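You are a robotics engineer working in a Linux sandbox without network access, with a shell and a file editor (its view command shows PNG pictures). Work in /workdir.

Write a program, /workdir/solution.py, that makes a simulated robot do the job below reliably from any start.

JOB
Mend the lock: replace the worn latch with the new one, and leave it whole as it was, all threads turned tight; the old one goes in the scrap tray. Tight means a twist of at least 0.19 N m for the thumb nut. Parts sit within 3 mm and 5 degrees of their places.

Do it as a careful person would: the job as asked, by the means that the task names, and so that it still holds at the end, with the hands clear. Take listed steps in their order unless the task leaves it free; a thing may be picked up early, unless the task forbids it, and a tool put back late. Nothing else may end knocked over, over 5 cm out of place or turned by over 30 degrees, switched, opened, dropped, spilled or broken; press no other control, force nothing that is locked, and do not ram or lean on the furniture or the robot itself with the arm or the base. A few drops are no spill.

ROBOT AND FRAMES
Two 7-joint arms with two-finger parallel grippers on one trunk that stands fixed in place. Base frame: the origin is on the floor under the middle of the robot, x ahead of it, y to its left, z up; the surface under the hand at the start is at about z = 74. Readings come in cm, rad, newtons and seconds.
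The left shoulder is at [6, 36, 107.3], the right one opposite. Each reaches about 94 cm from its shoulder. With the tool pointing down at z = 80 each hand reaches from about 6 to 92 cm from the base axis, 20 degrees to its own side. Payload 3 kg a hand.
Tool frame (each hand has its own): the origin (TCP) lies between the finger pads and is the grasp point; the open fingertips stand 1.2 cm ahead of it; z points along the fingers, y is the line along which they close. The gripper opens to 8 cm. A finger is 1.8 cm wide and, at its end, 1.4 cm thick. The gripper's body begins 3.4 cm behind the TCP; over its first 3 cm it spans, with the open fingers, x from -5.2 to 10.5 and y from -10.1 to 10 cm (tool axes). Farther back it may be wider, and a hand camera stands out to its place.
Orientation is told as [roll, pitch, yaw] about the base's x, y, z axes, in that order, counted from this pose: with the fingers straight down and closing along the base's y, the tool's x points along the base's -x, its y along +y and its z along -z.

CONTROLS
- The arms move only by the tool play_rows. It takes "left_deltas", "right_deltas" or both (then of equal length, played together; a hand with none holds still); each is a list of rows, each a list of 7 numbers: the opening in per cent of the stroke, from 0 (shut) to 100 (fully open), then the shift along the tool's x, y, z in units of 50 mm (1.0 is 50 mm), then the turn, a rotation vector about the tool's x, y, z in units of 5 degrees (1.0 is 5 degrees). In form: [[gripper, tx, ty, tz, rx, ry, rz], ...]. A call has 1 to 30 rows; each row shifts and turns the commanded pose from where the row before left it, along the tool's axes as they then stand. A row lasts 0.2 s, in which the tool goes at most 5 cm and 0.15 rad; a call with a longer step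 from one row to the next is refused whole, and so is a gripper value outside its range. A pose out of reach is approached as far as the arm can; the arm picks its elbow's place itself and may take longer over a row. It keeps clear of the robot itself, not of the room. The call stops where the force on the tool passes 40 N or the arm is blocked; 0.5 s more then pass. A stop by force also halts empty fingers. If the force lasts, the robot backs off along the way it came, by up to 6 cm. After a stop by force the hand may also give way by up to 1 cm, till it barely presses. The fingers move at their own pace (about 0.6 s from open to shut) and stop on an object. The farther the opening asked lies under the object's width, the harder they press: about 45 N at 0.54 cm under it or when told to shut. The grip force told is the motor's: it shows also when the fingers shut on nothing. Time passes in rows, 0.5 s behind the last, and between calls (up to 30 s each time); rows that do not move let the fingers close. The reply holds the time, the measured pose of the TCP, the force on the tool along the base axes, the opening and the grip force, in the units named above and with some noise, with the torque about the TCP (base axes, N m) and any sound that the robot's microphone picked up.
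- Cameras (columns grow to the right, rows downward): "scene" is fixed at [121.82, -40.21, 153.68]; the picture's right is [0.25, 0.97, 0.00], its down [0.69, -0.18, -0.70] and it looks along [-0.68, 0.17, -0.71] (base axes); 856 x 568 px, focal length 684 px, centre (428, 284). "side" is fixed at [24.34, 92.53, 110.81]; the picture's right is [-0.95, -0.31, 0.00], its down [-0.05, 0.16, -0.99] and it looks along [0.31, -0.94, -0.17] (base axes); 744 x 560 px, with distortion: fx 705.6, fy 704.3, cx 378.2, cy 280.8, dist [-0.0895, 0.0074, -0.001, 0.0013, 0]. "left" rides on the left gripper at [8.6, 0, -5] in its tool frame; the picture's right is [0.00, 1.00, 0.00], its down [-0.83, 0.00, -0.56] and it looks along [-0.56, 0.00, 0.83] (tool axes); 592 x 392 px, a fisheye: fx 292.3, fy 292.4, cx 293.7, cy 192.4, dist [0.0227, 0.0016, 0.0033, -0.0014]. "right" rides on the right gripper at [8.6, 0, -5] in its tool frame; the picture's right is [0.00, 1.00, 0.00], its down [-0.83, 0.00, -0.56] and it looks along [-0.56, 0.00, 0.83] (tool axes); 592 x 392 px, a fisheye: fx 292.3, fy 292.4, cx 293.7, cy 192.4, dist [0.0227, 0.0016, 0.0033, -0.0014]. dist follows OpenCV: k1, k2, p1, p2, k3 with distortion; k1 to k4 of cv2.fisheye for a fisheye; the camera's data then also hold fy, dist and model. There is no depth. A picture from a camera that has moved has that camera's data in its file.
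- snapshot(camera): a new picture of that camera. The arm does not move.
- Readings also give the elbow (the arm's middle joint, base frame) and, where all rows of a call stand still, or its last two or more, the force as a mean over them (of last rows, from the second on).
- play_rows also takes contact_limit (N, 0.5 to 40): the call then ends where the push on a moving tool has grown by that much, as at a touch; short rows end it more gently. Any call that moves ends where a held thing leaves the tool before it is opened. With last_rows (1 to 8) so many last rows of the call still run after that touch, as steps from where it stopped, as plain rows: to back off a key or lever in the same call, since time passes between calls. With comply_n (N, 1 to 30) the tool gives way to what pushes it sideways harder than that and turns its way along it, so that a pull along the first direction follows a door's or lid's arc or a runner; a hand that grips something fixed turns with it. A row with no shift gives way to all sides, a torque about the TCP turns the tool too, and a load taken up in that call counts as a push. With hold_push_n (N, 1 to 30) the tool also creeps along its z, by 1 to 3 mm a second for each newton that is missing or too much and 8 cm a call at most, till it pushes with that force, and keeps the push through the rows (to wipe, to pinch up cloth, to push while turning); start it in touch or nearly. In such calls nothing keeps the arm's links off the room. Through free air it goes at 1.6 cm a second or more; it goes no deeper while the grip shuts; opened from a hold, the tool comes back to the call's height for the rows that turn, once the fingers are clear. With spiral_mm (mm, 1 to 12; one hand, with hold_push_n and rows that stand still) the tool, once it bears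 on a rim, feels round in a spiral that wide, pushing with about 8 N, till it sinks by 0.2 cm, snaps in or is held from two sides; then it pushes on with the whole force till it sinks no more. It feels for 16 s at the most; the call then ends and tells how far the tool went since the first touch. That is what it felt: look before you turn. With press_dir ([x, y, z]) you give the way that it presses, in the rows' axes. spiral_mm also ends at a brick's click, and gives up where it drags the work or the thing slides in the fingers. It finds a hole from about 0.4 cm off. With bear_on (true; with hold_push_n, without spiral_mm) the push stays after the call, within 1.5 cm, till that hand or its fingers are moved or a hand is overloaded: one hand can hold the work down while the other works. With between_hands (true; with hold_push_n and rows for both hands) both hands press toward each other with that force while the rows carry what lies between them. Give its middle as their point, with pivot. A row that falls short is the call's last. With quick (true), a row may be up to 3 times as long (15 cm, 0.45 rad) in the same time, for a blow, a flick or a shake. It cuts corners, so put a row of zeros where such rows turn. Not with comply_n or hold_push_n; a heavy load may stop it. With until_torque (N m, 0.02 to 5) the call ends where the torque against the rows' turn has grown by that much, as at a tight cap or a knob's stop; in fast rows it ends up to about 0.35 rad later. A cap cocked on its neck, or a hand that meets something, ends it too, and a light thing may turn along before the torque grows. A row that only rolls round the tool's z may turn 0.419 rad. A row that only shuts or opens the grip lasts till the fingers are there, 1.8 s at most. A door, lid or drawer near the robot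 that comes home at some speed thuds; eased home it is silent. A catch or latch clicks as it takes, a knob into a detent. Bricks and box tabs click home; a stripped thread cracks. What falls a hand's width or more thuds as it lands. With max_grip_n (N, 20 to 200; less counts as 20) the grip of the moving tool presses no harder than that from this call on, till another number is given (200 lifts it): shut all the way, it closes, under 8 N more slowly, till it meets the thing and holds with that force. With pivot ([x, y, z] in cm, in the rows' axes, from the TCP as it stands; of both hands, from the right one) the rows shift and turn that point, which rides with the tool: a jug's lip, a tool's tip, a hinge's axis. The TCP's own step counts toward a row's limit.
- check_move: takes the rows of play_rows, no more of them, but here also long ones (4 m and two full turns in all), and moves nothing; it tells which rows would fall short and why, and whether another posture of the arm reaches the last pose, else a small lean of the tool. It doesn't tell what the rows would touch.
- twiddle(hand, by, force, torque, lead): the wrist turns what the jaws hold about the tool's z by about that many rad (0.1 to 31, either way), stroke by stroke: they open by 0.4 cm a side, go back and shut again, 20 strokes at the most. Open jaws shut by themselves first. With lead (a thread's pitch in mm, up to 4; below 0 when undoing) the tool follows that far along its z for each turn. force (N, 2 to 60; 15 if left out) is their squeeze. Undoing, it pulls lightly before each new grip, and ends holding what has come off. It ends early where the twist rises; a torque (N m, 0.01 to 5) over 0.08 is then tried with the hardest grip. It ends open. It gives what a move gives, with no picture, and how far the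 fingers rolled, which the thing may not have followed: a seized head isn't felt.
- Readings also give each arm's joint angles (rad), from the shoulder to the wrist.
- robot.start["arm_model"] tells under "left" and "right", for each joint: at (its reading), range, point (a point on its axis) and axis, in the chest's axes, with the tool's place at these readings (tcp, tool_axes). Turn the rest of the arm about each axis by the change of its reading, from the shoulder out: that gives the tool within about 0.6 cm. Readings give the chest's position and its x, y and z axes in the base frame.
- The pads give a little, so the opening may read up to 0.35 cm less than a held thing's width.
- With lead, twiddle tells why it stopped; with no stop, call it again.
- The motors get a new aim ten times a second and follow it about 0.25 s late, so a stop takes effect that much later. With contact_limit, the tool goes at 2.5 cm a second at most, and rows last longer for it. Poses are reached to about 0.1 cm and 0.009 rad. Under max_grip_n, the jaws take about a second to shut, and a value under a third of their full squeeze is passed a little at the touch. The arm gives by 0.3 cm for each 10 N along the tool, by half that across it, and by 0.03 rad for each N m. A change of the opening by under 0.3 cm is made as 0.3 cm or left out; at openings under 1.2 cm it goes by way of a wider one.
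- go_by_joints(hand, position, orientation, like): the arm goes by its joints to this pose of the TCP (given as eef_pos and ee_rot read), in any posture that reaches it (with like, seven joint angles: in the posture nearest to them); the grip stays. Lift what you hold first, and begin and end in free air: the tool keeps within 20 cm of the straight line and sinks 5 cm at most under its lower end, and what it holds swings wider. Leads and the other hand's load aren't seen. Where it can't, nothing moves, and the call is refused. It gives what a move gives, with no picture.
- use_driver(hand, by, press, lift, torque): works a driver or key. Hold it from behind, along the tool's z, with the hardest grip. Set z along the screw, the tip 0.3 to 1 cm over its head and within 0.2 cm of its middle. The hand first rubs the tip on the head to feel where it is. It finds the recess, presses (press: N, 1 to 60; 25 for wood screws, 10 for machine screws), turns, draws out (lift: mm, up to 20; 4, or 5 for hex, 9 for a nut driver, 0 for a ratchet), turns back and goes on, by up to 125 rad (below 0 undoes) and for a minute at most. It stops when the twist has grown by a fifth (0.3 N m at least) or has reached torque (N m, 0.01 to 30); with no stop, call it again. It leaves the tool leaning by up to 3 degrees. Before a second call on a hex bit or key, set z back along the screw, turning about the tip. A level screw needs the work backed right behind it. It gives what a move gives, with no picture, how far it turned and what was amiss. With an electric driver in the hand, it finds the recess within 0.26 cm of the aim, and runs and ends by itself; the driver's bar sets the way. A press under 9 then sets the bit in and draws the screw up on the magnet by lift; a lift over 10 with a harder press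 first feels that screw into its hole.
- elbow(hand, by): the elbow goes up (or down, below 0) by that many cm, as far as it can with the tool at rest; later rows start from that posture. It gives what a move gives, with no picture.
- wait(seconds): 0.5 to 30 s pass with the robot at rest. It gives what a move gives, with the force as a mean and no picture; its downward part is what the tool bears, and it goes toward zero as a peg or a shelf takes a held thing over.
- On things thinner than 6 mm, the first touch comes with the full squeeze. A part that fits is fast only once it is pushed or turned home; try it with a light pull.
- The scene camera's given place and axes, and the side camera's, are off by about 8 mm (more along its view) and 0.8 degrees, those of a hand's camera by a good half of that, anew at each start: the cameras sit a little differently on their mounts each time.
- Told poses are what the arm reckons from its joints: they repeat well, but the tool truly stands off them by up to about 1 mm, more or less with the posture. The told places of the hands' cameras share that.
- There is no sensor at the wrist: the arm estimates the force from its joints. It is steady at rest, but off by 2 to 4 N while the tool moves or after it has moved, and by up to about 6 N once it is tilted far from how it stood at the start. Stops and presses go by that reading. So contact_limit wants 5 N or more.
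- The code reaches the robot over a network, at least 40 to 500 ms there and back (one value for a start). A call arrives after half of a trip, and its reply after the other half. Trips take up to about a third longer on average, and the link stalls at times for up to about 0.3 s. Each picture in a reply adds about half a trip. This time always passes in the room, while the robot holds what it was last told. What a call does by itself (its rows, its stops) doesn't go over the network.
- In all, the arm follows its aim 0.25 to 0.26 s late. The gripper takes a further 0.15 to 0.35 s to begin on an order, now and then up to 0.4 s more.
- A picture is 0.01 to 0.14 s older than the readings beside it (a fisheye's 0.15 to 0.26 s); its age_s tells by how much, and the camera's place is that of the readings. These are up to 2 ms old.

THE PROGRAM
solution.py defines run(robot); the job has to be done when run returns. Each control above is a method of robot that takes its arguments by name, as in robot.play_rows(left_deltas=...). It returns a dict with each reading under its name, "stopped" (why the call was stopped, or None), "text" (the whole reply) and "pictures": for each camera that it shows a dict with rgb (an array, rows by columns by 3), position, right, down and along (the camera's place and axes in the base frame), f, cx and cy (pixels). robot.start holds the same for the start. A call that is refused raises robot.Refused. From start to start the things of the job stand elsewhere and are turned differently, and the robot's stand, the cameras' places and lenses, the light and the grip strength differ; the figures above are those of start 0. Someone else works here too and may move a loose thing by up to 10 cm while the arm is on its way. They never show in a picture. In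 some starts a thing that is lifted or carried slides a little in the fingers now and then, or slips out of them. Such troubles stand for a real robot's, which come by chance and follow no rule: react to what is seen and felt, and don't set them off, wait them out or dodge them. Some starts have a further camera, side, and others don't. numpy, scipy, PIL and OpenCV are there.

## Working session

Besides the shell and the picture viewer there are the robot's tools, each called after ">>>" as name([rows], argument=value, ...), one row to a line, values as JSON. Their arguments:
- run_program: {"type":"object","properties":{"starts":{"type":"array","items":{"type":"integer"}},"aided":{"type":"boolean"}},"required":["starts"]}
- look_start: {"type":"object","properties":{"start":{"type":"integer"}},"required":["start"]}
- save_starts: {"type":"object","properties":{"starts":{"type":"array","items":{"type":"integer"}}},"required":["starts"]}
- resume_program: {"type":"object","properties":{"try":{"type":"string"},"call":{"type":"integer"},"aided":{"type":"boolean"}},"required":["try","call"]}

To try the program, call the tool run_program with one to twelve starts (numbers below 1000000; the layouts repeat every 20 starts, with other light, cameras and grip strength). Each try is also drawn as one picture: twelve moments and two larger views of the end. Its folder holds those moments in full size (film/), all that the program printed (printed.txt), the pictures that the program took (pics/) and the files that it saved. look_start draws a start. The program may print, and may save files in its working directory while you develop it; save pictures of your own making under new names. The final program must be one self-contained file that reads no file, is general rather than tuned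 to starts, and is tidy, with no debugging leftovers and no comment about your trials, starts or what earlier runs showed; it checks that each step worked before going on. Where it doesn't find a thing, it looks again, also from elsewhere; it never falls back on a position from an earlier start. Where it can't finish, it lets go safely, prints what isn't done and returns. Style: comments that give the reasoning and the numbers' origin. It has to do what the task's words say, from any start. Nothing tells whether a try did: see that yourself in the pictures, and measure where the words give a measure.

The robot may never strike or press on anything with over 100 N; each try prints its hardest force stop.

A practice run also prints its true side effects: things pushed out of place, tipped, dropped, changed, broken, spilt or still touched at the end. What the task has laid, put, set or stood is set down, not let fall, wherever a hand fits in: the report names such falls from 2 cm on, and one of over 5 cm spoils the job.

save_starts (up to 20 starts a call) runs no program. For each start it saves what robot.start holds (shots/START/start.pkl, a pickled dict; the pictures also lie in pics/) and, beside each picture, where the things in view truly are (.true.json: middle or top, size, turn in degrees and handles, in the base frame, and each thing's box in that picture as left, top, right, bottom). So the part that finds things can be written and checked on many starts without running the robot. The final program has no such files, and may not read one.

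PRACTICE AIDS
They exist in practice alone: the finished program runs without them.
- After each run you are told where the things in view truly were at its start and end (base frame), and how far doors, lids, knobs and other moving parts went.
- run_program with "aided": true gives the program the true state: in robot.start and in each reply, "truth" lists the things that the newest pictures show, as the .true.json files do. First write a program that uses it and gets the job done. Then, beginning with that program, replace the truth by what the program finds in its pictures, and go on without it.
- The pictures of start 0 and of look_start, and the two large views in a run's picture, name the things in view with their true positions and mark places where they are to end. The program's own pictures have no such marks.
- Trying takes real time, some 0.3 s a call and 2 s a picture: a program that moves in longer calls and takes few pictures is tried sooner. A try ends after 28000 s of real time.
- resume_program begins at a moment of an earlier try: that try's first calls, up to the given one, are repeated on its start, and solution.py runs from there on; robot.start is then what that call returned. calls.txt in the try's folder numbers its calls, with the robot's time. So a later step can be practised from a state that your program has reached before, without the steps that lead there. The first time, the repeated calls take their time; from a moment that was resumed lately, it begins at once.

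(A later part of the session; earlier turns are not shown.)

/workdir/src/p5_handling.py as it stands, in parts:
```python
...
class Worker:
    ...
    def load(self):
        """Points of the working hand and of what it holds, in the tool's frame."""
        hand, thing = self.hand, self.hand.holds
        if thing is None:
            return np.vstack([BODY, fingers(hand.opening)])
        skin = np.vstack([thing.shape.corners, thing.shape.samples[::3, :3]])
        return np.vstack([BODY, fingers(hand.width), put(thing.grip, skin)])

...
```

```bash
cd /workdir && cat src/p5_handling.py
```

```text
# ---------------------------------------------------------------------------
# Finding, taking, carrying and setting down
# ---------------------------------------------------------------------------

CLASH = 8   # what a collision costs in a plan; a joint near its limit costs 1


def cheapest(options, most):
    """The first of some options, each a tuple that begins with its cost."""
    return sorted(options, key=lambda option: option[0])[:most]


class Worker:
    """Both hands at the bench. One is out over the table at a time; the other is parked."""

    def __init__(self, robot):
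        latest = dict(robot.start)
        self.right, self.left = (Hand(robot, side, latest) for side in ("right", "left"))
        self.hand = self.right
        self.bench = Bench()
        self.failed_grasps, self.drags = [], []

    # -- getting about --

    def load(self):
        """Points of the working hand and of what it holds, in the tool's frame."""
        hand, thing = self.hand, self.hand.holds
        if thing is None:
            return np.vstack([BODY, fingers(hand.opening)])
        skin = np.vstack([thing.shape.corners, thing.shape.samples[::3, :3]])
        return np.vstack([BODY, fingers(hand.width), put(thing.grip, skin)])

    def route(self, target):
        """Poses to the target that stay low but clear everything by 1.8 cm, since a load may
        slide down by over 1 cm. Past something tall, the route stays high or bends back
        toward the robot, though no nearer than x = 32, to spare the trunk."""
        hand, points = self.hand, self.load()
        relief = self.bench.relief(hand.holds)
        ends = (hand.pose, target)
        top = max(T[2, 3] for T in ends)
        detours = [(0, []), (2, [raised(T, top - T[2, 3]) for T in ends])]
        detours += [(back / 2, [screw(-np.clip(T[0, 3] - 32, 0, back)) @ T for T in ends]) for back in (6, 12, 20)]
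        routes = []
        for price, detour in detours:
            stops = [hand.pose, *detour, target]
            path = [hand.pose] + [hand.within_reach(T) for a, b in zip(stops, stops[1:])
                                  for T in hand.path(a, b, 2.9)[1:]]
            # Rising two rows early and sinking two late makes up for the corners that the arm cuts.
            lifts = maximum_filter1d([max(0, relief.depth(put(T, points), 2.2) + 1.8) for T in path], 5)
            path = [raised(T, lift) for T, lift in zip(path, lifts)]
            intrusions = [self.bench.intrusion(put(T, points)) for T in path]
            routes.append((10 * max(intrusions) + sum(intrusions) + price, path))
        return [*cheapest(routes, 1)[0][1], target]

    def travel(self, target):
        self.hand.mind_posture()
        self.hand.move(*self.route(target), step=3.5)

    def look_from(self, target):
        """Goes there and takes a picture; what is held is measured anew, since it may slide."""
        self.hand.mind_posture()
        view = self.hand.look(*self.route(target), step=3.5)
        if self.hand.holds:
            self.measure_grip(view)
        return view

    def vantage(self, target):
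        """The nearest pose to the target that is within reach and clear of tall things."""
        shifted = [self.hand.within_reach(screw(-back) @ target, 2) for back in range(12)]
        return min(shifted, key=lambda T: self.bench.intrusion(put(T, self.load())))

    def look_at(self, point, height, wrist=0):
        """A picture with the point in its clear part, between the top rim and the fingers."""
        above = self.hand.at_wrist(np.add(point, (0, 0, height)), wrist)
        return self.look_from(self.vantage(above @ screw(max(0, 0.5 * height - 5))))

    def use(self, hand):
        if hand is not self.hand:
            self.travel(self.hand.parking)
            self.hand = hand
        if not hand.camera.calibrated:
            self.calibrate()

    # -- finding --

    def note_place(self, thing, views):
        thing.pose = next((T for merit, T in self.bench.search(thing, views) if merit > 0.2), None)

    def survey(self):
        """Looks the bench over from high up with both hands, and finds the lock."""
        bench, views = self.bench, []
        for hand, other in ((self.left, self.right), (self.right, self.left)):
            other.move(other.parking)
            views += [hand.look(station) for station in hand.stations]
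        for thing in (bench.lock, bench.tray, bench.rest, bench.new):
            self.note_place(thing, views)
        for y in (0, -40):
            if bench.lock.pose is None:
                views.append(self.right.look(tool_pose((50, y, 106), 0)))
                self.note_place(bench.lock, views[-1:])
        if bench.lock.pose is None:
            raise Stuck("the lock is nowhere to be seen")
        bench.chart(views)
        dbg_chart(bench)  #DBG
        self.use(self.right)

    def rough_mount(self, views):
        """The lock's pose and the camera's mount, to a few mm. Each view alone puts the lock off
        by the mount's shift, which turns with the tool and so can be told from the lock's place."""
        lock = self.bench.lock
        guesses = [screw(*shift) @ lock.pose for shift in grid((-1.2, 0, 1.2), (-1.2, 0, 1.2))]
        seen = [max((fit([view], lock.shape, guess, ON_A_LEVEL, WIDEST) for guess in guesses),
                    key=lambda result: result[1])[0] for view in views]
        equations = np.vstack([np.c_[np.eye(2), -view.tool[:2, :2]] for view in views])
        x, y, *shift = np.linalg.lstsq(equations, np.concatenate([T[:2, 3] for T in seen]), rcond=None)[0]
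        return screw(x, y, TABLE, rz=heading(seen[-1])), screw(*shift) @ NOMINAL_MOUNT

    def calibrate(self):
        """The camera sits some 5 mm and half a degree off its told place, too much for the
        fits of this job. Views of the lock from four sides give its pose and the mount."""
        hand, camera, lock = self.hand, self.hand.camera, self.bench.lock
        over = lock.pose[:3, 3] + (0, 0, 15)
        views = [self.look_from(self.vantage(hand.at_wrist(over, angle) @ screw(y=aside)))
                 for angle, aside in ((1.5, 5), (0, -5), (-1.5, 5), (-3, -5))]
        views.append(self.look_at(lock.pose[:3, 3], 30))
        guess, rough = self.rough_mount(views)
        if hand is self.right:   # the first to see the lock from near, and to tell its two ends apart
            guesses, spread = [guess, guess @ screw(rz=np.pi)], ON_A_LEVEL
        else:
            guesses, spread = [lock.pose], PINNED
        # The lock has many parallel edges, so the fit is begun from several mounts.
        fits = []
        for guess, shift in itertools.product(guesses, [np.zeros(3), *0.5 * np.eye(3), *-0.5 * np.eye(3)]):
            camera.mount = rough @ screw(*shift)
            fits.append((*fit(views, lock.shape, guess, spread, WIDEST, calibrate=True), camera.mount))
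        found, support, mount = max(fits, key=lambda result: result[1])
        dbg('calibrated', hand.side, dp(found), [round(float(t[1]), 2) for t in fits], dd(inv(NOMINAL_MOUNT) @ mount))  #DBG
        camera.calibrated = support > 0.7   # block and case alone give about 0.6
        camera.mount = mount if camera.calibrated else NOMINAL_MOUNT
        if not camera.calibrated:
            raise Trouble(f"the {hand.side} camera's pictures do not fit the lock")
        if hand is self.right:
            lock.pose = found

    def lock_in(self, view):
        """The lock's pose as this view has it, so that the view's own small errors cancel."""
        lock = self.bench.lock
        found, support = fit([view], lock.shape, lock.pose, PINNED, NEAR)
        dbg('   lock_in', dp(found), support)  #DBG
        return found if support > 0.5 else lock.pose

    def confirm(self, thing, guess):
        """Looks at a place from close by; a thing that is merely near it gets looks of its own."""
        for _ in range(3):
            centre = put(guess, thing.shape.centre)
            views = [self.look_at(centre, 11, wrist) for wrist in (0.6, -0.7)]
            guess = self.bench.examine(thing, views, guess)
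            if guess is None:
                return False
            if norm(put(guess, thing.shape.centre) - centre) < 3:
                thing.pose = guess
                return True
        return False

    def find(self, thing):
        """Looks where the thing last was, then round about from higher up, then everywhere."""
        def tracked_down(view, *area):
            return any(self.confirm(thing, T) for _, T in self.bench.search(thing, [view], *area)[:3])

        last = thing.pose
        if last is not None and self.confirm(thing, last):
            return
        for wrist in (0, -1.5) if last is not None else ():
            if tracked_down(self.look_at((*last[:2, 3], TABLE), 26, wrist), last[:2, 3], 25):
                return
        for hand in (self.right, self.left):
            self.use(hand)
            if any(tracked_down(self.look_from(station)) for station in hand.stations):
                return
        raise Trouble(f"the {thing.name} is nowhere to be seen")

    def measure_grip(self, view):
        """Checks how the held thing sits. The pads let it slide down and swing down about the
        tool's y. One picture tells that to about 3 mm, so a smaller change is not believed."""
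        thing, fits = self.hand.holds, []
        highest = put(view.tool @ thing.grip, thing.shape.centre)[2] + 0.4
        for turn, slide in itertools.product((0, 0.25, -0.25, 0.6, -0.6), (0, 0.5, 1, 1.5)):
            guess = view.tool @ screw(z=slide, ry=turn) @ thing.grip
            found, support = fit([view], thing.shape, guess, (0.15, 0.05, 0.3, 0.02, 0.1, 0.02), WIDE, view.tool)
            fits.append((found, support * (put(found, thing.shape.centre)[2] < highest)))
            if fits[0][1] > 0.75:
                break
        found, support = max(fits, key=lambda pair: pair[1])
        if support < fits[0][1] + 0.12:   # some far-off pose always fits about as well
            found, support = fits[0]
        shift, turn = gap(inv(thing.grip), inv(found) @ view.tool)
        dbg('   grip', thing.name, dp(found), 'change', dd(inv(view.tool) @ found @ inv(thing.grip)), 'support %.2f %.2f' % (fits[0][1], support), 'SLID' * bool(support > 0.55 and (shift > 0.35 or turn > 0.08)))  #DBG
        if support > 0.55 and (shift > 0.35 or turn > 0.08):
            thing.grip = inv(view.tool) @ found
        thing.grip_seen = support > 0.45   # a right fit has 0.6 or more
        view.screens.append((thing.grip, [prism.grown(0.2) for prism in thing.shape.prisms]))

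    # -- choosing how --

    def failures(self, T):
        """How often a grasp at this pose has failed."""
        return sum(norm((T - failed)[:3, 3]) < 0.45 and abs(T[:3, 1] @ failed[:3, 1]) > 0.9
                   for failed in self.failed_grasps)

    def effort(self, hand, T, width, relief, lean=0):
        """What it costs to have the jaws round some width at a pose: strain, lean, too little
        room for the fingers or the body, having failed there before, and a change of hands."""
        tipped = hand.leaned(T, lean)
        strain = hand.strain(tipped)
        if np.isinf(strain):
            return strain
        tips, body = put(tipped, fingers(width + SNUG)), put(tipped, BODY)
        room = relief.clearance(tips)
        clash = (CLASH * (ramp(room, 0.2, -0.05) + ramp(relief.depth(body, 1), -0.1, 0.4) + self.failures(T) / 2)
                 + 0.5 * ramp(room, 1.5, 0.2) + 2 * max(0, relief.depth(tips, 0)) + 3 * self.bench.intrusion(body))
        return strain + 8 * gap(T, tipped)[1] + clash + 0.25 * (hand is self.left)

    def plan(self, thing, goals, hands, grasps, lean):
        """The best hand and grasp for the way to one of the goals. Where reach, room or the
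        wrist's range forbid that, also a pose on the table from which it can be done."""
        relief, start = self.bench.relief(thing), thing.squared

        def choices(hand, grasps, lean=0):
            """The grasps that come from above, each priced by its rank and the lean that it needs."""
            grasps = [grasp for grasp in grasps if (start @ grasp)[2, 2] < -0.7]
            leaning = [inv(start) @ hand.leaned(start @ grasp, lean) for grasp in grasps]
            return [(0.6 * rank / len(grasps) + 8 * gap(grasp, grasps[rank])[1], hand, grasp)
                    for rank, grasp in enumerate(leaning)]

        def via(options, poses, most, lean=0):
            """The options that come cheapest when the thing has to be at one of the poses, too."""
            return cheapest([(cost + min(self.effort(hand, T @ grasp, thing.girth(grasp), relief, lean)
                                         for T in poses), hand, grasp) for cost, hand, grasp in options], most)

        ways = [(*option, None) for hand in hands
                for option in via(via(choices(hand, grasps), [start], 12), goals, 1, lean)]
        if not ways:
            raise Trouble(f"the {thing.name} lies so that no grasp fits")
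        handling = 2.5   # the price of setting down and taking up once more
        if cheapest(ways, 1)[0][0] > handling:
            beginnings = [option for hand in (self.right, self.left)
                          for option in via(choices(hand, thing.grasps, FAR_LEAN), [start], 6)]
            endings = [option for hand in hands for option in via(choices(hand, grasps), goals, 4, lean)]
            for rank, place in enumerate(self.bench.free_places(thing, (start + goals[0])[:3, 3] / 2)):
                for yaw in np.arange(8) * np.pi / 4:
                    stop = screw(*place, TABLE, rz=yaw) @ thing.stance
                    cost, hand, grasp = via(beginnings, [stop], 1)[0]
                    cost += handling + 0.03 * rank + via(endings, [stop], 1)[0][0]
                    ways.append((cost, hand, grasp, stop))
        cost, hand, grasp, stop = cheapest(ways, 1)[0]
        dbg('plan', thing.name, dp(thing.pose), 'cost', cost, hand.side, dd(grasp @ pose(axes=DOWN)), 'stop', dp(stop))  #DBG
        if np.isinf(cost):
            raise Trouble(f"the {thing.name} is out of reach")
        return hand, grasp, stop

    def best_goal(self, goals, lean):
        """The goal to which the hand brings what it holds most easily."""
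        hand, thing = self.hand, self.hand.holds
        relief = self.bench.relief(thing)
        return min(goals, key=lambda goal: self.effort(hand, goal @ inv(thing.grip), hand.width, relief, lean))

    # -- taking and leaving --

    def pick(self, thing, grasp, narrowest=None):
        """Takes a thing after a last look from above the grasp, and lifts it by 3 cm.
        `narrowest` is for one that may turn another side to the jaws as they shut."""
        hand, bench = self.hand, self.bench
        planned, girth = thing.squared @ grasp, thing.girth(grasp)
        self.failed_grasps.append(planned)   # until it has worked
        hand.jaws(STROKE)
        if not bench.recognise(thing, self.look_from(raised(planned, 7))):
            raise Trouble(f"the {thing.name} is no longer where it was")
        target = thing.squared @ grasp
        if bench.relief(thing).clearance(put(target, fingers(girth + ROOMY))) > 0.5:
            hand.jaws(girth + ROOMY)
        else:   # the fingers keep to the gap that the plan found for them
            target = target @ screw(x=(inv(target) @ planned)[0, 3])
            hand.jaws(girth + SNUG)
        hand.settle(backed(target, 2.5))
        short = hand.feel(target)
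        if short < 0.6:   # 3 mm of the pads are still beside a stem
            hand.settle(target if short < 0.2 else backed(hand.pose, 0.1))
            hand.jaws(0)
        # A stem that is caught on its corners is 5 mm wider, and held all the same.
        if short >= 0.6 or not (narrowest or girth) - 0.45 < hand.width < girth + 0.6:
            raise Trouble(f"the {thing.name} gave the fingers no hold")
        # The jaws have drawn it to their middle.
        thing.grip = inv(hand.pose) @ thing.squared
        thing.grip = screw(y=-put(thing.grip, grasp[:3, 3])[1]) @ thing.grip
        hand.holds = thing
        if not hand.lift(3):
            self.release()
            raise Trouble(f"the {thing.name} catches on something")
        self.failed_grasps.clear()

    def is_hemmed_in(self, thing, grasp):
        """Whether even this, the best grasp, has no room for the hand or has failed twice. The
        map of tall things is 1.5 cm too wide, and a leaflet leans back by as much again."""
        T = thing.squared @ grasp
        return (self.bench.relief(thing).clearance(put(T, fingers(thing.girth(grasp) + SNUG))) < -0.1
                or self.bench.intrusion(put(T, BODY)) > 3 or self.failures(T) >= 2)

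    def drag(self, thing, grasp):
        """Slides a thing 4 cm to where the grasp has more room, with the shut fingertips pressed
        on its top. A way that has been tried counts less, since the thing may be wedged."""
        hand, relief = self.hand, self.bench.relief(thing)
        skin = put(thing.pose, thing.shape.samples[:, :3])
        top = max((put(thing.pose, solid.corners) for solid in thing.solids), key=lambda part: part[:, 2].max())
        tcp = (*top.mean(0)[:2], top[:, 2].max() + FINGERTIP)
        start = min((hand.leaned(tool_pose(tcp, yaw), FAR_LEAN) for yaw in np.arange(16) * np.pi / 8),
                    key=lambda T: self.effort(hand, T, 0, relief))

        def cost(way):
            blocked = sum(ramp(relief.clearance(skin + k * way), 1, -0.2) for k in (1, 2, 3, 4))
            tried = sum(way @ earlier > 0.6 for earlier in self.drags)
            return (CLASH * (blocked / 2 + tried) + self.effort(hand, pose(4 * way) @ start, 0, relief)
                    + self.effort(hand, pose(4 * way) @ thing.squared @ grasp, thing.girth(grasp), relief, FAR_LEAN))

        way = min(np.c_[oval((0, 0), 1, corners=16), np.zeros(16)], key=cost)
        self.drags.append(way)
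        dbg('drag', thing.name, way, cost(way), dp(start))  #DBG
        self.travel(raised(start, 3))
        hand.jaws(0)
        hand.feel(raised(start, -1.5))
        hand.play(hand.rows_through([pose(4 * way) @ hand.pose], 0.3), hold_push_n=8, contact_limit=20)
        hand.move(raised(hand.pose, 4), step=1)
        hand.jaws(STROKE)

    def fetch(self, thing, goals, hands, grasps, lean=0):
        """Gets the thing into a hand that can bring it to one of the goals."""
        for round_ in range(4):
            hand, grasp, stop = self.plan(thing, goals, hands, grasps, lean)
            self.use(hand)
            if round_ == 0 and self.is_hemmed_in(thing, grasp):
                self.drag(thing, grasp)
            else:
                self.pick(thing, grasp)
                if stop is None:
                    return
                self.set_down([stop])
            self.find(thing)
        raise Trouble(f"the {thing.name} could not be turned the right way")

    def release(self):
        hand, thing = self.hand, self.hand.holds
        thing.pose, hand.holds = hand.pose @ thing.grip, None
        hand.jaws(hand.width + SNUG)
        hand.move(raised(hand.pose, 4), step=0.6)
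        hand.jaws(STROKE)

    def set_down(self, goals, lean=0, on=None):
        """Sets the held thing down at one of the goals: poses on the table, or in the frame
        of the thing `on` which it is to lie. A look first shows that the place is as it was."""
        hand, bench, thing = self.hand, self.bench, self.hand.holds
        frame = screw() if on is None else on.pose
        goal = self.best_goal([frame @ goal for goal in goals], lean)
        view = self.look_from(raised(hand.leaned(goal @ inv(thing.grip), lean), 2.5 if on is None else 4.5))
        if on is None and not bench.is_clear(view, thing, goal):
            raise Trouble(f"the place for the {thing.name} is taken")
        if on is not None:
            if not (bench.recognise(on, view) or self.confirm(on, on.pose)):
                raise Trouble(f"the {on.name} is no longer where it was")
            goal = self.best_goal([on.pose @ goal for goal in goals], lean)
        target = hand.leaned(goal @ inv(thing.grip), lean)
        target = raised(target, thing.shape.underside(goal) - put(target, self.load())[:, 2].min())
        if on is not None:
            self.travel(raised(target, 4.5))
        hand.move(raised(target, 2.5 if on is None else 4), step=1.5)
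        # A load that has slid down unseen touches early; a rim in the way does so sooner still.
        if hand.feel(raised(target, -0.8)) > 0.8 + 1.7:
            raise Trouble(f"the {thing.name} met something on its way down")
        self.release()

    def lay_aside(self):
        """Lays the held thing on a free bit of table near by: flat if the tool can lean
        that far, and otherwise as it hangs."""
        hand, thing = self.hand, self.hand.holds
        thing.pose = hand.pose @ thing.grip
        places = self.bench.free_places(thing, thing.pose[:3, 3], 8)
        goals = [screw(*place, TABLE, rz=heading(thing.pose) + turn) @ thing.stance
                 for place in places for turn in (0, 1, -1, 2, -2)]
        goals += [thing.shape.resting(hand.at_wrist((*place, 0), 0) @ thing.grip, TABLE) for place in places]
        self.set_down(goals)

    def let_go(self):
        """Ends a failed attempt with the working hand empty and clear of everything."""
        hand = self.hand
        for _ in range(4):
            try:
                if hand.holds is None:
                    hand.jaws(min(hand.width + SNUG, STROKE))
                hand.mind_posture()
                hand.move(hand.within_reach(raised(hand.pose, max(0, TABLE + 9 - hand.pose[2, 3]))), step=0.6)
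                if hand.holds:
                    self.lay_aside()
                return hand.jaws(STROKE)
            except Trouble as trouble:
                print(f"Trouble: {trouble}.")
                dbg('TROUBLE in let_go', trouble)  #DBG
        # No chosen place would do: it is lowered onto whatever lies under it.
        if hand.holds:
            hand.feel(raised(hand.pose, TABLE - hand.pose[2, 3]))
            self.release()
```

```bash
cd /workdir && cat src/p6_job.py; cat build.py
```

```text
# ---------------------------------------------------------------------------
# The job
# ---------------------------------------------------------------------------

TURN = 2 * np.pi
THREAD_TURNS = 6.0   # from tight to free
TIGHT = 0.36         # N m: the 0.19 asked, 0.1 for the wrist's own friction, and a margin
# How far the tool can be tipped about its y over the table before its body or camera touch.
LEANS = (0, 0.77, -0.42)
# The tilts that part a nut's stances: upright, on hub and rim, on its rim, on its head.
NUT_BALANCES = (0.62, 1.17, 2.06)


def places_in_tray(latch):
    """Poses for a latch at which it and the fingers on it keep 5 mm from the tray's walls."""
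    points = np.vstack([latch.shape.corners, put(latch.grasps[0], fingers(1 + SNUG))])
    places = [screw(x, y, TRAY_FLOOR, rz=yaw + flip) for x, y, yaw, flip in itertools.product(
        (0, 0.7, -0.7), (0, 0.9, -0.9), (0, 0.25, -0.25, 0.5, -0.5), (0, np.pi))]
    return [T @ latch.stance for T in places if (abs(put(T, points)[:, :2]) + 0.5 < TRAY_INSIDE).all()]


class Job(Worker):
    """Each step makes one attempt, and is true once its result has been seen or felt."""

    def locate(self, thing):
        """Finds a thing for the right hand, which does the fine work."""
        self.use(self.right)
        self.find(thing)
        self.use(self.right)

    def work_in(self, target, within):
        """Lowers a part into a close fit; tells whether it gets within that height of the target.
        The arm's scatter of 1 mm is about the fits' play, so a part that lands on an edge
        is stirred under a light, growing push until it is held from the side."""
        hand = self.hand
        for radius in (0.15, 0.3, None):
            height = hand.feel(raised(target, -0.4)) - 0.4
            dbg('   work in', height, (hand.pose[:2, 3] - target[:2, 3]))  #DBG
            if height < within or radius is None:
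                return height < within
            ring = oval((0, 0), radius, corners=10)
            hand.play(hand.rows_through([screw(x, y, -0.15 - 0.02 * k) @ hand.pose for k, (x, y) in enumerate(ring)],
                                        0.12), contact_limit=14)
            target = pose((*hand.pose[:2, 3], target[2, 3]), target[:3, :3])

    # -- thumb nuts --

    def nut_seat(self, lock_pose, k):
        return lock_pose @ screw(*STUDS[k], COVER_TOP)

    def height_on_stud(self, k):
        """How far over the cover the nut was seen on its stud, or None if it is elsewhere."""
        on_seat = inv(self.nut_seat(self.bench.lock.pose, k)) @ self.bench.nuts[k].pose
        if tilt(on_seat) < 0.25 and norm(on_seat[:2, 3]) < 0.4 and on_seat[2, 3] < 0.95:
            return np.clip(on_seat[2, 3], 0, PITCH * THREAD_TURNS)
        return None

    def stand_up(self, nut):
        """Brings a stray nut to the table, and as near to upright as the tool's lean allows.
        That is 68 degrees, from where it falls into its next stance: so one that lies on
        its head takes two rounds, by way of its side. Only for lack of room is it taken
        off the pads' middle, or other than across its rim. It is left in the open, so that
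        the next round has room for the gripper's body on all sides."""
        for other in (self.bench.rest, self.bench.tray):   # what stopped the fingers may have been moved
            if self.failed_grasps and other.pose is not None and norm(other.centre - nut.centre) < 12:
                self.confirm(other, other.pose)
        relief = self.bench.relief(nut)
        axis, rim = nut.pose[:3, 2], put(nut.pose, (0, 0, NUT_RIM))
        places = self.bench.free_places(nut, rim, 60)
        height = 1.75   # of the TCP, for the corners of leaning fingers to clear the ground
        starts = []
        for turn, aside, lean in itertools.product(np.arange(24) * np.pi / 12, (0, 0.6, -0.6), LEANS):
            T = tool_pose((*rim[:2], NUT.underside(nut.pose) + height), np.arctan2(axis[1], axis[0]) + turn)
            across = put(inv(T) @ nut.pose, NUT.corners)[:, 1]
            price = 3 * (abs(T[:3, 1] @ axis) > 0.15) + 2 * abs(aside) + 0.2 * abs(lean)
            starts.append((price, T @ screw(aside, (across.min() + across.max()) / 2, ry=lean), np.ptp(across)))
        crowding = [2 * ramp(relief.clearance(np.array([[*place, TABLE + 2.3]])), 11.5, 7) for place in places]
        ways = []
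        for hand in (self.right, self.left):
            ends = []
            for lean in LEANS:
                poses = [(price, hand.at_wrist((*place, TABLE + height), wrist) @ screw(ry=lean))
                         for price, place in zip(crowding, places) for wrist in (0, 0.7, -0.7)]
                ends += cheapest([(price + self.effort(hand, T, NUT_WIDTH, relief) + 0.2 * abs(lean), T)
                                  for price, T in poses], 1)
            for price, start, girth in starts:
                price += self.effort(hand, start, girth, relief)
                for cost, end in ends:
                    tilted = tilt(end @ inv(start) @ nut.pose)
                    stance = sum(ramp(tilted, balance - 0.25, balance) for balance in NUT_BALANCES)
                    ways.append((price + cost + 2.5 * stance + 0.7 * tilted, hand, start, end))
        cost, hand, start, end = cheapest(ways, 1)[0]
        dbg('stand up', dp(nut.pose), cost, dp(end @ inv(start) @ nut.pose), hand.side, start[:3, 3], 'askew', abs(start[:3, 1] @ axis), attitude(start)[0], attitude(start)[1], attitude(end)[1])  #DBG
        if np.isinf(cost):
            raise Trouble("the thumb nut is out of reach")
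        self.use(hand)
        goal = NUT.resting(end @ inv(start) @ nut.pose, TABLE)
        self.pick(nut, inv(nut.pose) @ start, NUT_HEIGHT)
        self.set_down([goal])

    def wrist_room(self, seat):
        """The wrist's angles between which the hand can turn over a stud and hit nothing."""
        centre = seat[:3, 3] + (0, 0, GRASP_HEIGHT)
        ends = []
        for limit in (WRIST[0] + 0.25, WRIST[1] - 0.15):
            angles = np.linspace(0.5 * np.sign(limit), limit, 20)
            clear = [self.bench.intrusion(put(self.hand.at_wrist(centre, angle), BODY)) == 0 for angle in angles]
            ends.append(angles[max(0, np.cumprod(clear).sum() - 1)])
        return ends

    def roll(self, angle, position, per_row=0.4, **options):
        """Rolls the tool about its own axis while the TCP goes to the position."""
        hand = self.hand
        return hand.play(hand.rows_rolling(angle, per_row, put(inv(hand.pose), position)), **options)

    def comes_off(self):
        """A pull of 2 mm: a nut on its thread holds the hand back, with about 7 N."""
        hand = self.hand
        before = hand.pose[2, 3]
        hand.play([hand.row((0, 0, -0.2)), hand.row(), hand.row()])
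        rise = hand.pose[2, 3] - before
        hand.play([hand.row((0, 0, 0.2))])
        return rise > 0.13

    def grip_nut(self, seat, height, angle):
        """Opens, rolls the wrist to the angle, and grips the nut that stands at the height."""
        hand = self.hand
        target = hand.at_wrist(seat[:3, 3] + (0, 0, GRASP_HEIGHT + height), angle)
        hand.jaws(NUT_WIDTH + 1.1)
        if abs(angle - hand.wrist(hand.pose)) > 0.05:
            self.roll(angle - hand.wrist(hand.pose), target[:3, 3])
        hand.settle(target)
        hand.jaws(0)
        if abs(hand.width - NUT_WIDTH) > 0.25:
            raise Trouble("the fingers did not close on the thumb nut")

    def reach_for_nut(self, k, angle):
        """Lowers the open fingers round the nut on its stud; gives the nut's seat."""
        hand = self.hand
        over = hand.at_wrist(self.bench.nuts[k].pose[:3, 3] + (0, 0, GRASP_HEIGHT), angle)
        seat = self.nut_seat(self.lock_in(self.look_from(raised(over, 7))), k)
        over[:2, 3] = seat[:2, 3]
        hand.jaws(NUT_WIDTH + ROOMY)
        hand.settle(raised(over, 2.5))
        if hand.feel(over) > 0.25:
            raise Trouble("the fingers met something over the thumb nut")
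        return seat

    def unscrew(self, k, height):
        hand, nut = self.hand, self.bench.nuts[k]
        low, high = self.wrist_room(nut.pose)
        seat = self.reach_for_nut(k, high)
        lead = PITCH * (high - low) / TURN
        for rise in np.arange(height, 2 * THREAD_TURNS * PITCH, lead):
            self.grip_nut(seat, min(rise, THREAD_TURNS * PITCH), high)
            # 1 mm more than the lead keeps a light pull on, so that a free nut stays off the thread.
            self.roll(low - high, hand.pose[:3, 3] + (0, 0, lead + 0.1))
            if self.comes_off():
                nut.grip, hand.holds = inv(NUT_GRASPS[0]), nut
                if hand.lift(1.5):
                    return
                hand.holds = None
        raise Trouble("the thumb nut does not come off")

    def take_nut_off(self, k):
        nut = self.bench.nuts[k]
        self.locate(nut)
        if nut.lies_flat(0):
            return True
        height = self.height_on_stud(k)
        if height is None:
            return self.stand_up(nut)
        self.unscrew(k, height)
        self.bench.lock.shape = CLOSED_LOCK
        # Between the lock and the robot it is out of the way of the other parts.
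        places = self.bench.free_places(nut, self.hand.pose[:3, 3] - (10, 0, 0), 4)
        self.set_down([self.hand.at_wrist((*place, TABLE + GRASP_HEIGHT), 0) @ nut.grip for place in places])

    def start_nut(self, k):
        """Takes the nut, sets it on its stud and turns it until the thread holds; gives the
        nut's seat and how far it was turned."""
        bench, hand, nut = self.bench, self.right, self.bench.nuts[k]
        seat = self.nut_seat(bench.lock.pose, k)
        low, high = self.wrist_room(seat)
        upright = hand.at_wrist(seat[:3, 3] + (0, 0, GRASP_HEIGHT), low)
        self.fetch(nut, [upright @ inv(grasp) for grasp in nut.grasps], [hand], nut.grasps)
        for _ in range(3):
            seat = self.nut_seat(self.lock_in(self.look_from(raised(upright, 3))), k)
            if tilt(upright @ nut.grip) > 0.1:
                raise Trouble("the thumb nut sits askew in the fingers")
            target = screw(*(seat[:3, 3] - (upright @ nut.grip)[:3, 3])) @ upright
            hand.settle(raised(target, 1.5))
            # The stud's tip is 1.2 cm over the cover, the start of its thread 0.6.
            if self.work_in(target, 0.95):
                self.roll(high - low, hand.pose[:3, 3] - (0, 0, 0.1 + PITCH * (high - low) / TURN))
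                if not self.comes_off():
                    nut.pose, hand.holds = seat, None
                    return seat, high - low
            hand.lift(1.5)
        raise Trouble("the thumb nut does not take the thread")

    def tighten(self, seat, turned):
        """Turns the nut home, slowly toward the end, since a stop takes a quarter second. The
        torque reading is noisy, so tight is when three fresh grips in a row are stopped."""
        hand = self.hand
        low, high = self.wrist_room(seat)
        stops = 0
        while stops < 3 and turned < (THREAD_TURNS + 3) * TURN:
            left = max(0, THREAD_TURNS * TURN - turned)
            if left > 2 and not stops:
                start, angle, per_row = low, min(high - low, left - 1), 0.4
            else:
                start, angle, per_row = -0.5, 1.0, 0.04
            self.grip_nut(seat, PITCH * left / TURN, start)
            end = hand.pose[:3, 3] - (0, 0, PITCH * angle / TURN)
            stops = stops + 1 if self.roll(angle, end, per_row, until_torque=TIGHT) else 0
            turned += hand.wrist(hand.pose) - start
            dbg('tighten', turned / TURN, hand.wrist(hand.pose) - start, stops)  #DBG
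        hand.jaws(NUT_WIDTH + ROOMY)
        hand.move(raised(hand.pose, 3), step=1.5)
        return stops == 3

    def nut_height(self, seat):
        """How far a nut stands over the cover, by a touch on its top beside the hole."""
        hand = self.hand
        target = hand.at_wrist(seat[:3, 3] + (0, 0, NUT_HEIGHT + FINGERTIP), 0)
        self.travel(raised(target, 1.5))
        hand.jaws(1.3)
        height = hand.feel(raised(target, -0.5)) - 0.5
        hand.move(raised(target, 2))
        hand.jaws(STROKE)
        dbg('nut height', height)  #DBG
        return height

    def screw_nut_on(self, k):
        nut = self.bench.nuts[k]
        self.locate(nut)
        height = self.height_on_stud(k)
        if height is not None:
            seat, turned = self.reach_for_nut(k, 0), (THREAD_TURNS - height / PITCH) * TURN
        elif nut.lies_flat(0) or nut.lies_flat(COVER_TOP):
            seat, turned = self.start_nut(k)
        else:
            return self.stand_up(nut)
        return self.tighten(seat, turned) and abs(self.nut_height(seat)) < 0.25

    # -- cover and latches --

    def lies_at(self, thing, place):
        """In its place in the lock, within two thirds of the 3 mm and 5 degrees that the job allows.
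        A latch's small roll is left out: its seat allows none, and a pixel of glare feigns 0.1."""
        shift, turn = gap(thing.squared, self.bench.lock.pose @ place)
        return shift < 0.2 and turn < 0.06 and tilt(thing.pose) < 0.2

    def take_cover_off(self):
        bench, cover = self.bench, self.bench.cover
        self.locate(cover)
        if cover.lies_flat(REST_TOP) or cover.lies_flat(0):
            bench.lock.shape = OPEN_LOCK
            return True
        if bench.lock.shape is not OPEN_LOCK:   # later, a fallen cover may hide the rest
            self.locate(bench.rest)
        places = [screw(z=REST_TOP, rz=yaw) for yaw in (0, np.pi)]
        self.fetch(cover, [bench.rest.pose @ place for place in places], [self.right], cover.grasps)
        bench.lock.shape = OPEN_LOCK
        self.set_down(places, on=bench.rest)

    def scrap_worn_latch(self):
        bench, worn = self.bench, self.bench.worn
        self.find(bench.tray)
        self.find(worn)
        corners = put(inv(bench.tray.pose) @ worn.pose, worn.shape.corners)
        if (abs(corners) < (*np.add(TRAY_INSIDE, 0.3), TRAY_TOP)).all():
            return True
        places = places_in_tray(worn)
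        goals = [bench.tray.pose @ place for place in places]
        self.fetch(worn, goals, [self.right, self.left], worn.grasps, FAR_LEAN)
        self.set_down(places, FAR_LEAN, bench.tray)

    def insert(self, place, clear):
        """Lowers the held thing to its place in the lock and lets go, from a height at which
        it is clear of all that it has to pass."""
        hand, thing = self.hand, self.hand.holds
        for _ in range(2):
            view = self.look_from(raised(self.bench.lock.pose @ place @ inv(thing.grip), clear + 1))
            target = self.lock_in(view) @ place @ inv(thing.grip)
            if not thing.grip_seen or norm(attitude(target)[1]) > 0.2:
                raise Trouble(f"the {thing.name} sits askew in the fingers")
            hand.settle(raised(target, clear))
            if self.work_in(target, 0.3):
                return self.release()
            hand.lift(clear)
        raise Trouble(f"the {thing.name} does not go into its place")

    def plan_roll(self, latch, T):
        """Cost, hand and tool poses to give a latch at T a quarter turn toward its underside.
        Pushed from the side it would only slide, so one fingertip presses on its head, 5 mm
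        from the front edge, and follows the arc about the bottom edge there."""
        middle, axis = put(T, (0, 2.8, 0.8)), put(screw(rz=heading(T)), (0, 1, 0))
        if np.cross(axis, (0, 0, 1)) @ T[:3, 2] > 0:
            axis = -axis
        forward = np.cross(axis, (0, 0, 1))
        head = put(T, latch.shape.prisms[0].corners)
        edge = np.array([*(middle + ((head - middle) @ forward).max() * forward)[:2], TABLE])
        touch = (*(edge - 0.5 * forward)[:2], head[:, 2].max())
        # It passes its balance by 47 degrees at the latest.
        arc = [put(about(edge, screw(0, 0, 0, *axis * angle)), touch) for angle in np.linspace(0, 1.0, 7)]
        tcps = np.add([*arc, arc[-1] + 1.5 * forward], (0, 0, FINGERTIP) - STROKE / 2 * forward)
        paths = [[tool_pose(tcp, heading(T) + turn) for tcp in tcps] for turn in (np.pi / 2, -np.pi / 2)]
        relief = self.bench.relief(latch)
        # A fingertip that slips off drops by 1 cm, so it needs room down there, too.
        return cheapest([(max(self.effort(hand, raised(P, drop), STROKE, relief) for P in path for drop in (0, -1)),
                          hand, path) for hand in (self.right, self.left) for path in paths], 1)[0]

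    def roll_over(self, latch):
        """Rolls a latch that lies on its side or back, which no regrasp could set right. One
        that is propped up, has no room or has twice stayed put is first carried into the open."""
        cost, hand, path = self.plan_roll(latch, latch.pose)
        dbg('roll over', dp(latch.pose), cost, hand.side, dp(path[0]))  #DBG
        # On the bare table, the thicker head gives it a slope of only 0.07.
        propped = latch.shape.underside(latch.pose) > TABLE + 0.25 or abs(latch.pose[2, 1]) > 0.15
        if propped or tilt(latch.pose) < 1.3 or cost > 5:
            places = [screw(*place, TABLE, rz=yaw) @ latch.stance for yaw in np.arange(4) * np.pi / 2
                      for place in self.bench.free_places(latch, np.array([50, 0]), 8)]
            costs = [self.plan_roll(latch, place)[0] for place in places]
            places = [place for place, cost in zip(places, costs) if cost <= min(costs) + 1]
            self.fetch(latch, places, [self.right, self.left], latch.grasps)
            return self.set_down(places)
        self.use(hand)
        self.failed_grasps.append(path[0])   # counts only if the latch stays put
        self.travel(raised(path[0], 3))
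        hand.settle(raised(path[0], 0.6))
        hand.feel(raised(path[0], -0.4))
        error = hand.pose[2, 3] - path[0][2, 3]
        hand.move(*(raised(T, error - 0.15) for T in path[1:]), step=0.4)   # 1.5 mm lower presses with 5 N
        hand.move(raised(hand.pose, 4))

    def fit_new_latch(self):
        bench, new = self.bench, self.bench.new
        self.locate(new)
        if self.lies_at(new, LATCH_SEAT):
            return True
        if tilt(new.pose) > 0.35:
            return self.roll_over(new)
        # With the camera toward the tail, the tail and its guides are in the picture.
        self.fetch(new, [bench.lock.pose @ LATCH_SEAT], [self.right], new.grasps[:1])
        self.insert(LATCH_SEAT, 2.2)

    def put_cover_on(self):
        bench, cover, place = self.bench, self.bench.cover, screw(z=CASE_TOP)
        self.locate(cover)
        if self.lies_at(cover, place):
            bench.lock.shape = CLOSED_LOCK
            return True
        if cover.lies_flat(0) and not self.fit_new_latch():   # a failed try may have disturbed it
            return False
        self.fetch(cover, [bench.lock.pose @ place], [self.right], cover.grasps)
        self.insert(place, 1.9)

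    # -- the whole --

    def look_over(self):
        self.survey()
        bench, lock = self.bench, self.bench.lock.pose
        bench.cover.pose, bench.worn.pose = lock @ screw(z=CASE_TOP), lock @ LATCH_SEAT
        for k, nut in enumerate(bench.nuts):
            nut.pose = self.nut_seat(lock, k)
        return True

    def persist(self, step, *arguments):
        for _ in range(24):
            try:
                if step(*arguments):
                    return
            except Trouble as trouble:
                print(f"Trouble: {trouble}.")
                dbg('TROUBLE', trouble)  #DBG
                self.let_go()
        raise Stuck("too many attempts failed")

    def do(self):
        steps = [("find the lock", self.look_over),
                 ("take the first thumb nut off", self.take_nut_off, 0),
                 ("take the second thumb nut off", self.take_nut_off, 1),
                 ("take the cover off", self.take_cover_off),
                 ("put the worn latch in the scrap tray", self.scrap_worn_latch),
                 ("fit the new latch", self.fit_new_latch),
                 ("put the cover on", self.put_cover_on),
                 ("screw the first thumb nut on", self.screw_nut_on, 0),
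                 ("screw the second thumb nut on", self.screw_nut_on, 1)]
        try:
            while steps:
                dbg('STEP', steps[0][0])  #DBG
                self.persist(*steps[0][1:])
                steps.pop(0)
            print("The lock is mended.")
        except (Stuck, Trouble) as reason:
            print(f"Stopped: {reason}. Not done: {'; '.join(step[0] for step in steps)}.")
        try:
            self.travel(self.hand.parking)
        except Trouble as trouble:
            print(f"Trouble: {trouble}.")


def run(robot):
    Job(robot).do()
import sys,re
final=len(sys.argv)>1 and sys.argv[1]=='final'
P=['p0_doc','p1_geometry','p2_vision','p3_hand','p4_bench','p5_handling','p6_job']
s=''.join(open(f'/workdir/src/{p}.py').read() for p in P)
if final: s=''.join(l for l in s.splitlines(True) if not l.rstrip().endswith('#DBG'))
else: s+='\n'+open('/workdir/src/dbg.py').read()+(open(sys.argv[1]).read() if len(sys.argv)>1 else '')
compile(s,'solution.py','exec');open('/workdir/solution.py','w').write(s);print(len(s.splitlines()),'lines')
```

```bash
cd /workdir && ls runs/042_start1234; cat runs/042_start1234/printed.txt; wc -l runs/042_start1234/calls.txt; head -5 runs/042_start1234/calls.txt; echo; cat runs/042_start213/printed.txt; echo; cat runs/042_start217/printed.txt
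```

```text
calls.txt
film
film.png
pics
printed.txt
solution.py
Trouble: the thumb nut slipped out of the fingers.
Trouble: the robot refused a move (row 1 steps farther than a row can; nothing moved).
The lock is mended.
596 runs/042_start1234/calls.txt
1 2.4 s play_rows
2 4.5 s play_rows
3 4.8 s snapshot
4 7.5 s play_rows
5 7.8 s snapshot

Trouble: the new latch does not go into its place.
Trouble: the new latch does not go into its place.
The lock is mended.

The lock is mended.
```

```bash
cd /workdir && grep -n -v -E "^[0-9]+ [0-9.]+ s (play_rows|snapshot)$" runs/042_start1234/calls.txt | cut -c1-200 | head -60; echo; grep -n -v -E "^[0-9]+ [0-9.]+ s (play_rows|snapshot)$" runs/042_start217/calls.txt | cut -c1-200 | head -60
```

```text
188:188 380.2 s elbow

96:96 208.3 s elbow
```

```bash
cd /workdir && grep -l -i "refused" runs/*/printed.txt runs/*/log.txt 2>/dev/null | head; grep -h "calibrated left" runs/03*/log.txt runs/040*/log.txt | awk '{print}' | cut -c1-200 | grep -E "0\.5[0-9]" | head; grep -l "do not fit the lock" runs/*/printed.txt
```

```text
runs/042_start1234/printed.txt
 451.4 calibrated left (58.97 -11.03 74.03 y0.0 t0.1) [0.9, 0.9, 0.9, 0.9, 0.9, 0.9, 0.9] [0.80 0.52 -0.40 | -0.1 -0.4 0.3]
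 546.5 calibrated left (59.01 -11.07 73.96 y0.2 t0.0) [0.88, 0.88, 0.88, 0.88, 0.88, 0.88, 0.88] [-0.22 0.10 0.53 | 0.1 0.1 -0.1]
 445.8 calibrated left (58.96 -5.99 73.97 y0.0 t0.0) [0.9, 0.9, 0.9, 0.9, 0.9, 0.9, 0.9] [-0.26 -0.13 -0.55 | -0.5 -0.3 0.3]
1074.8 calibrated left (59.00 -11.02 73.98 y0.0 t0.1) [0.89, 0.89, 0.89, 0.89, 0.89, 0.89, 0.89] [-0.59 0.14 0.27 | -0.0 0.5 -0.1]
 437.2 calibrated left (58.95 -6.01 73.97 y0.0 t0.1) [0.9, 0.9, 0.9, 0.9, 0.9, 0.9, 0.9] [-0.25 -0.12 -0.54 | -0.5 -0.3 0.3]
 459.5 calibrated left (58.99 -10.98 73.98 y0.0 t0.0) [0.84, 0.84, 0.84, 0.84, 0.84, 0.84, 0.84] [-0.06 0.53 -0.75 | 0.2 0.3 -0.2]
 432.2 calibrated left (59.02 -11.10 73.97 y-0.0 t0.1) [0.9, 0.9, 0.9, 0.9, 0.9, 0.9, 0.9] [-0.33 -0.30 -0.50 | 0.1 0.4 0.1]
runs/017_start11/printed.txt
runs/023_start41/printed.txt
runs/042_start218/printed.txt
```

```bash
cd /workdir && python3 - <<'E'
import json,glob,numpy as np,re
for f in sorted(glob.glob('runs/042_start1234/pics/*.json')):
    d=json.load(open(f))
    if 'along' in d:
        print(f.split('/')[-1], np.round(d['position'],1), np.round(d['along'],2))
E
```

```text
000_left.json [ 44.5  13.8 107. ] [ 0.56  0.   -0.83]
000_right.json [ 55.4 -23.7 113.6] [ 0.56  0.   -0.83]
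000_scene.json [ 21.3 -71.4 154.5] [ 0.47  0.59 -0.65]
000_side.json [  -9.9 -116.4  120.9] [ 0.58  0.78 -0.22]
003_left.json [ 31.4  18.  111. ] [ 0.56  0.   -0.83]
006_left.json [ 55.4  18.  111.1] [ 0.56  0.   -0.83]
010_right.json [ 31.2 -18.  111. ] [ 0.56  0.   -0.83]
012_right.json [ 55.4 -18.  110.9] [ 0.56  0.   -0.83]
015_right.json [65.7 -1.3 94. ] [ 0.25 -0.5  -0.83]
017_right.json [ 62.8 -19.2  93.9] [ 0.52  0.21 -0.83]
020_right.json [ 66.7 -21.   94. ] [-0.17  0.53 -0.83]
022_right.json [76.3 -4.4 93.9] [-0.55 -0.13 -0.82]
025_right.json [ 51.5 -18.1 108.9] [ 0.52  0.2  -0.83]
028_right.json [59.6 -6.2 95.2] [ 0.56 -0.09 -0.82]
030_right.json [ 64.7 -15.9  95.1] [ 0.25  0.51 -0.83]
033_right.json [66.4  0.6 91.7] [ 0.14 -0.54 -0.83]
128_right.json [48.8 -8.7 82.9] [ 0.47  0.31 -0.83]
137_right.json [46.8 -3.7 90.8] [ 0.57 -0.02 -0.82]
139_right.json [ 53.3 -12.7  90.9] [ 0.16  0.54 -0.83]
141_right.json [ 56.4 -14.5  95. ] [ 0.54 -0.16 -0.83]
144_right.json [ 60.4 -24.8  95.2] [ 0.3   0.48 -0.83]
146_right.json [64.  -8.6 91.8] [ 0.08 -0.56 -0.83]
223_right.json [ 47.8 -21.8  82.9] [ 0.53  0.18 -0.83]
232_right.json [ 47.1 -16.7  90.8] [ 0.54 -0.15 -0.83]
234_right.json [ 51.3 -26.8  90.9] [ 0.29  0.48 -0.83]
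236_right.json [60.  -9.1 94.9] [ 0.55 -0.11 -0.83]
238_right.json [ 64.7 -19.1  95. ] [ 0.27  0.49 -0.83]
241_right.json [ 64.3 -30.6  90.6] [ 0.47 -0.31 -0.83]
243_right.json [ 65.  -41.7  90.5] [ 0.43  0.37 -0.83]
246_right.json [ 60.3 -13.3  91.8] [ 0.56 -0.   -0.83]
257_right.json [ 63.2 -37.8  86.6] [ 0.57 -0.   -0.82]
267_right.json [ 64.4 -30.5  92.1] [ 0.47 -0.31 -0.83]
269_right.json [ 64.9 -41.5  92.3] [ 0.42  0.36 -0.83]
271_right.json [56.8 13.4 91.2] [ 0.57  0.06 -0.82]
273_right.json [64.4  5.4 91.4] [ 0.09  0.55 -0.83]
275_right.json [62.2 -6.2 93. ] [ 0.55 -0.1  -0.83]
277_right.json [ 65.1 -15.9  93. ] [ 0.26  0.5  -0.83]
281_left.json [ 59.6 -14.2  94. ] [ 0.37  0.42 -0.83]
284_left.json [58.4 -9.3 94.2] [ 0.45 -0.33 -0.83]
286_left.json [73.  -2.9 94. ] [-0.3  -0.47 -0.83]
288_left.json [ 76.  -10.7  94. ] [-0.5   0.27 -0.83]
290_left.json [ 54.1   0.3 109. ] [ 0.45 -0.35 -0.82]
293_left.json [71.2 -0.7 89.8] [ 0.   -0.56 -0.83]
302_left.json [75.9 30.8 85.5] [ 0.02 -0.56 -0.83]
313_left.json [67.  19.8 91.5] [ 0.51  0.23 -0.83]
315_left.json [69.5 30.6 91.5] [ 0.36 -0.43 -0.83]
317_left.json [67.7 20.1 91.3] [ 0.51  0.23 -0.83]
319_left.json [70.1 30.8 91.3] [ 0.36 -0.42 -0.83]
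324_right.json [37.4  3.5 90.8] [ 0.55  0.11 -0.83]
326_right.json [45.6 -3.7 90.7] [ 0.04  0.56 -0.83]
329_right.json [55.9  2.8 87.4] [-0.54  0.17 -0.83]
340_right.json [ 71.2 -17.9  85.9] [ 0.    0.56 -0.83]
348_right.json [62.2 -6.2 93. ] [ 0.56 -0.11 -0.82]
350_right.json [ 65.2 -16.   93. ] [ 0.25  0.5  -0.83]
352_right.json [ 64.3 -30.4  92.1] [ 0.47 -0.32 -0.83]
354_right.json [ 65.1 -41.5  92. ] [ 0.43  0.37 -0.82]
358_right.json [ 63.2 -37.9  89. ] [ 0.56  0.   -0.83]
368_right.json [ 60.2 -13.4  87.9] [ 0.56  0.   -0.83]
378_right.json [60.1 -9.1 95. ] [ 0.55 -0.12 -0.82]
380_right.json [ 64.7 -19.2  95. ] [ 0.27  0.5  -0.83]
382_right.json [46.9 -3.7 90.9] [ 0.56 -0.02 -0.83]
384_right.json [ 53.2 -12.8  90.9] [ 0.17  0.54 -0.83]
387_right.json [48.7 -8.8 87.4] [ 0.47  0.31 -0.83]
400_right.json [46.8 -3.8 93.3] [ 0.57 -0.02 -0.82]
402_right.json [ 53.2 -12.8  93.5] [ 0.17  0.53 -0.83]
405_right.json [47.4 -4.4 87.4] [ 0.56  0.02 -0.83]
415_right.json [ 75.7 -12.6  87.7] [-0.46  0.32 -0.83]
504_right.json [59.6 -6.2 95.1] [ 0.56 -0.1  -0.83]
506_right.json [ 64.7 -16.   95.1] [ 0.24  0.51 -0.83]
508_right.json [ 60.8 -11.3  91.8] [ 0.51  0.24 -0.83]
542_right.json [ 47.2 -16.6  90.8] [ 0.54 -0.15 -0.83]
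544_right.json [ 51.3 -26.8  90.9] [ 0.29  0.48 -0.83]
547_right.json [ 48.  -22.1  87.4] [ 0.53  0.2  -0.83]
560_right.json [ 72.9 -13.2  87.7] [-0.5  -0.25 -0.83]
```

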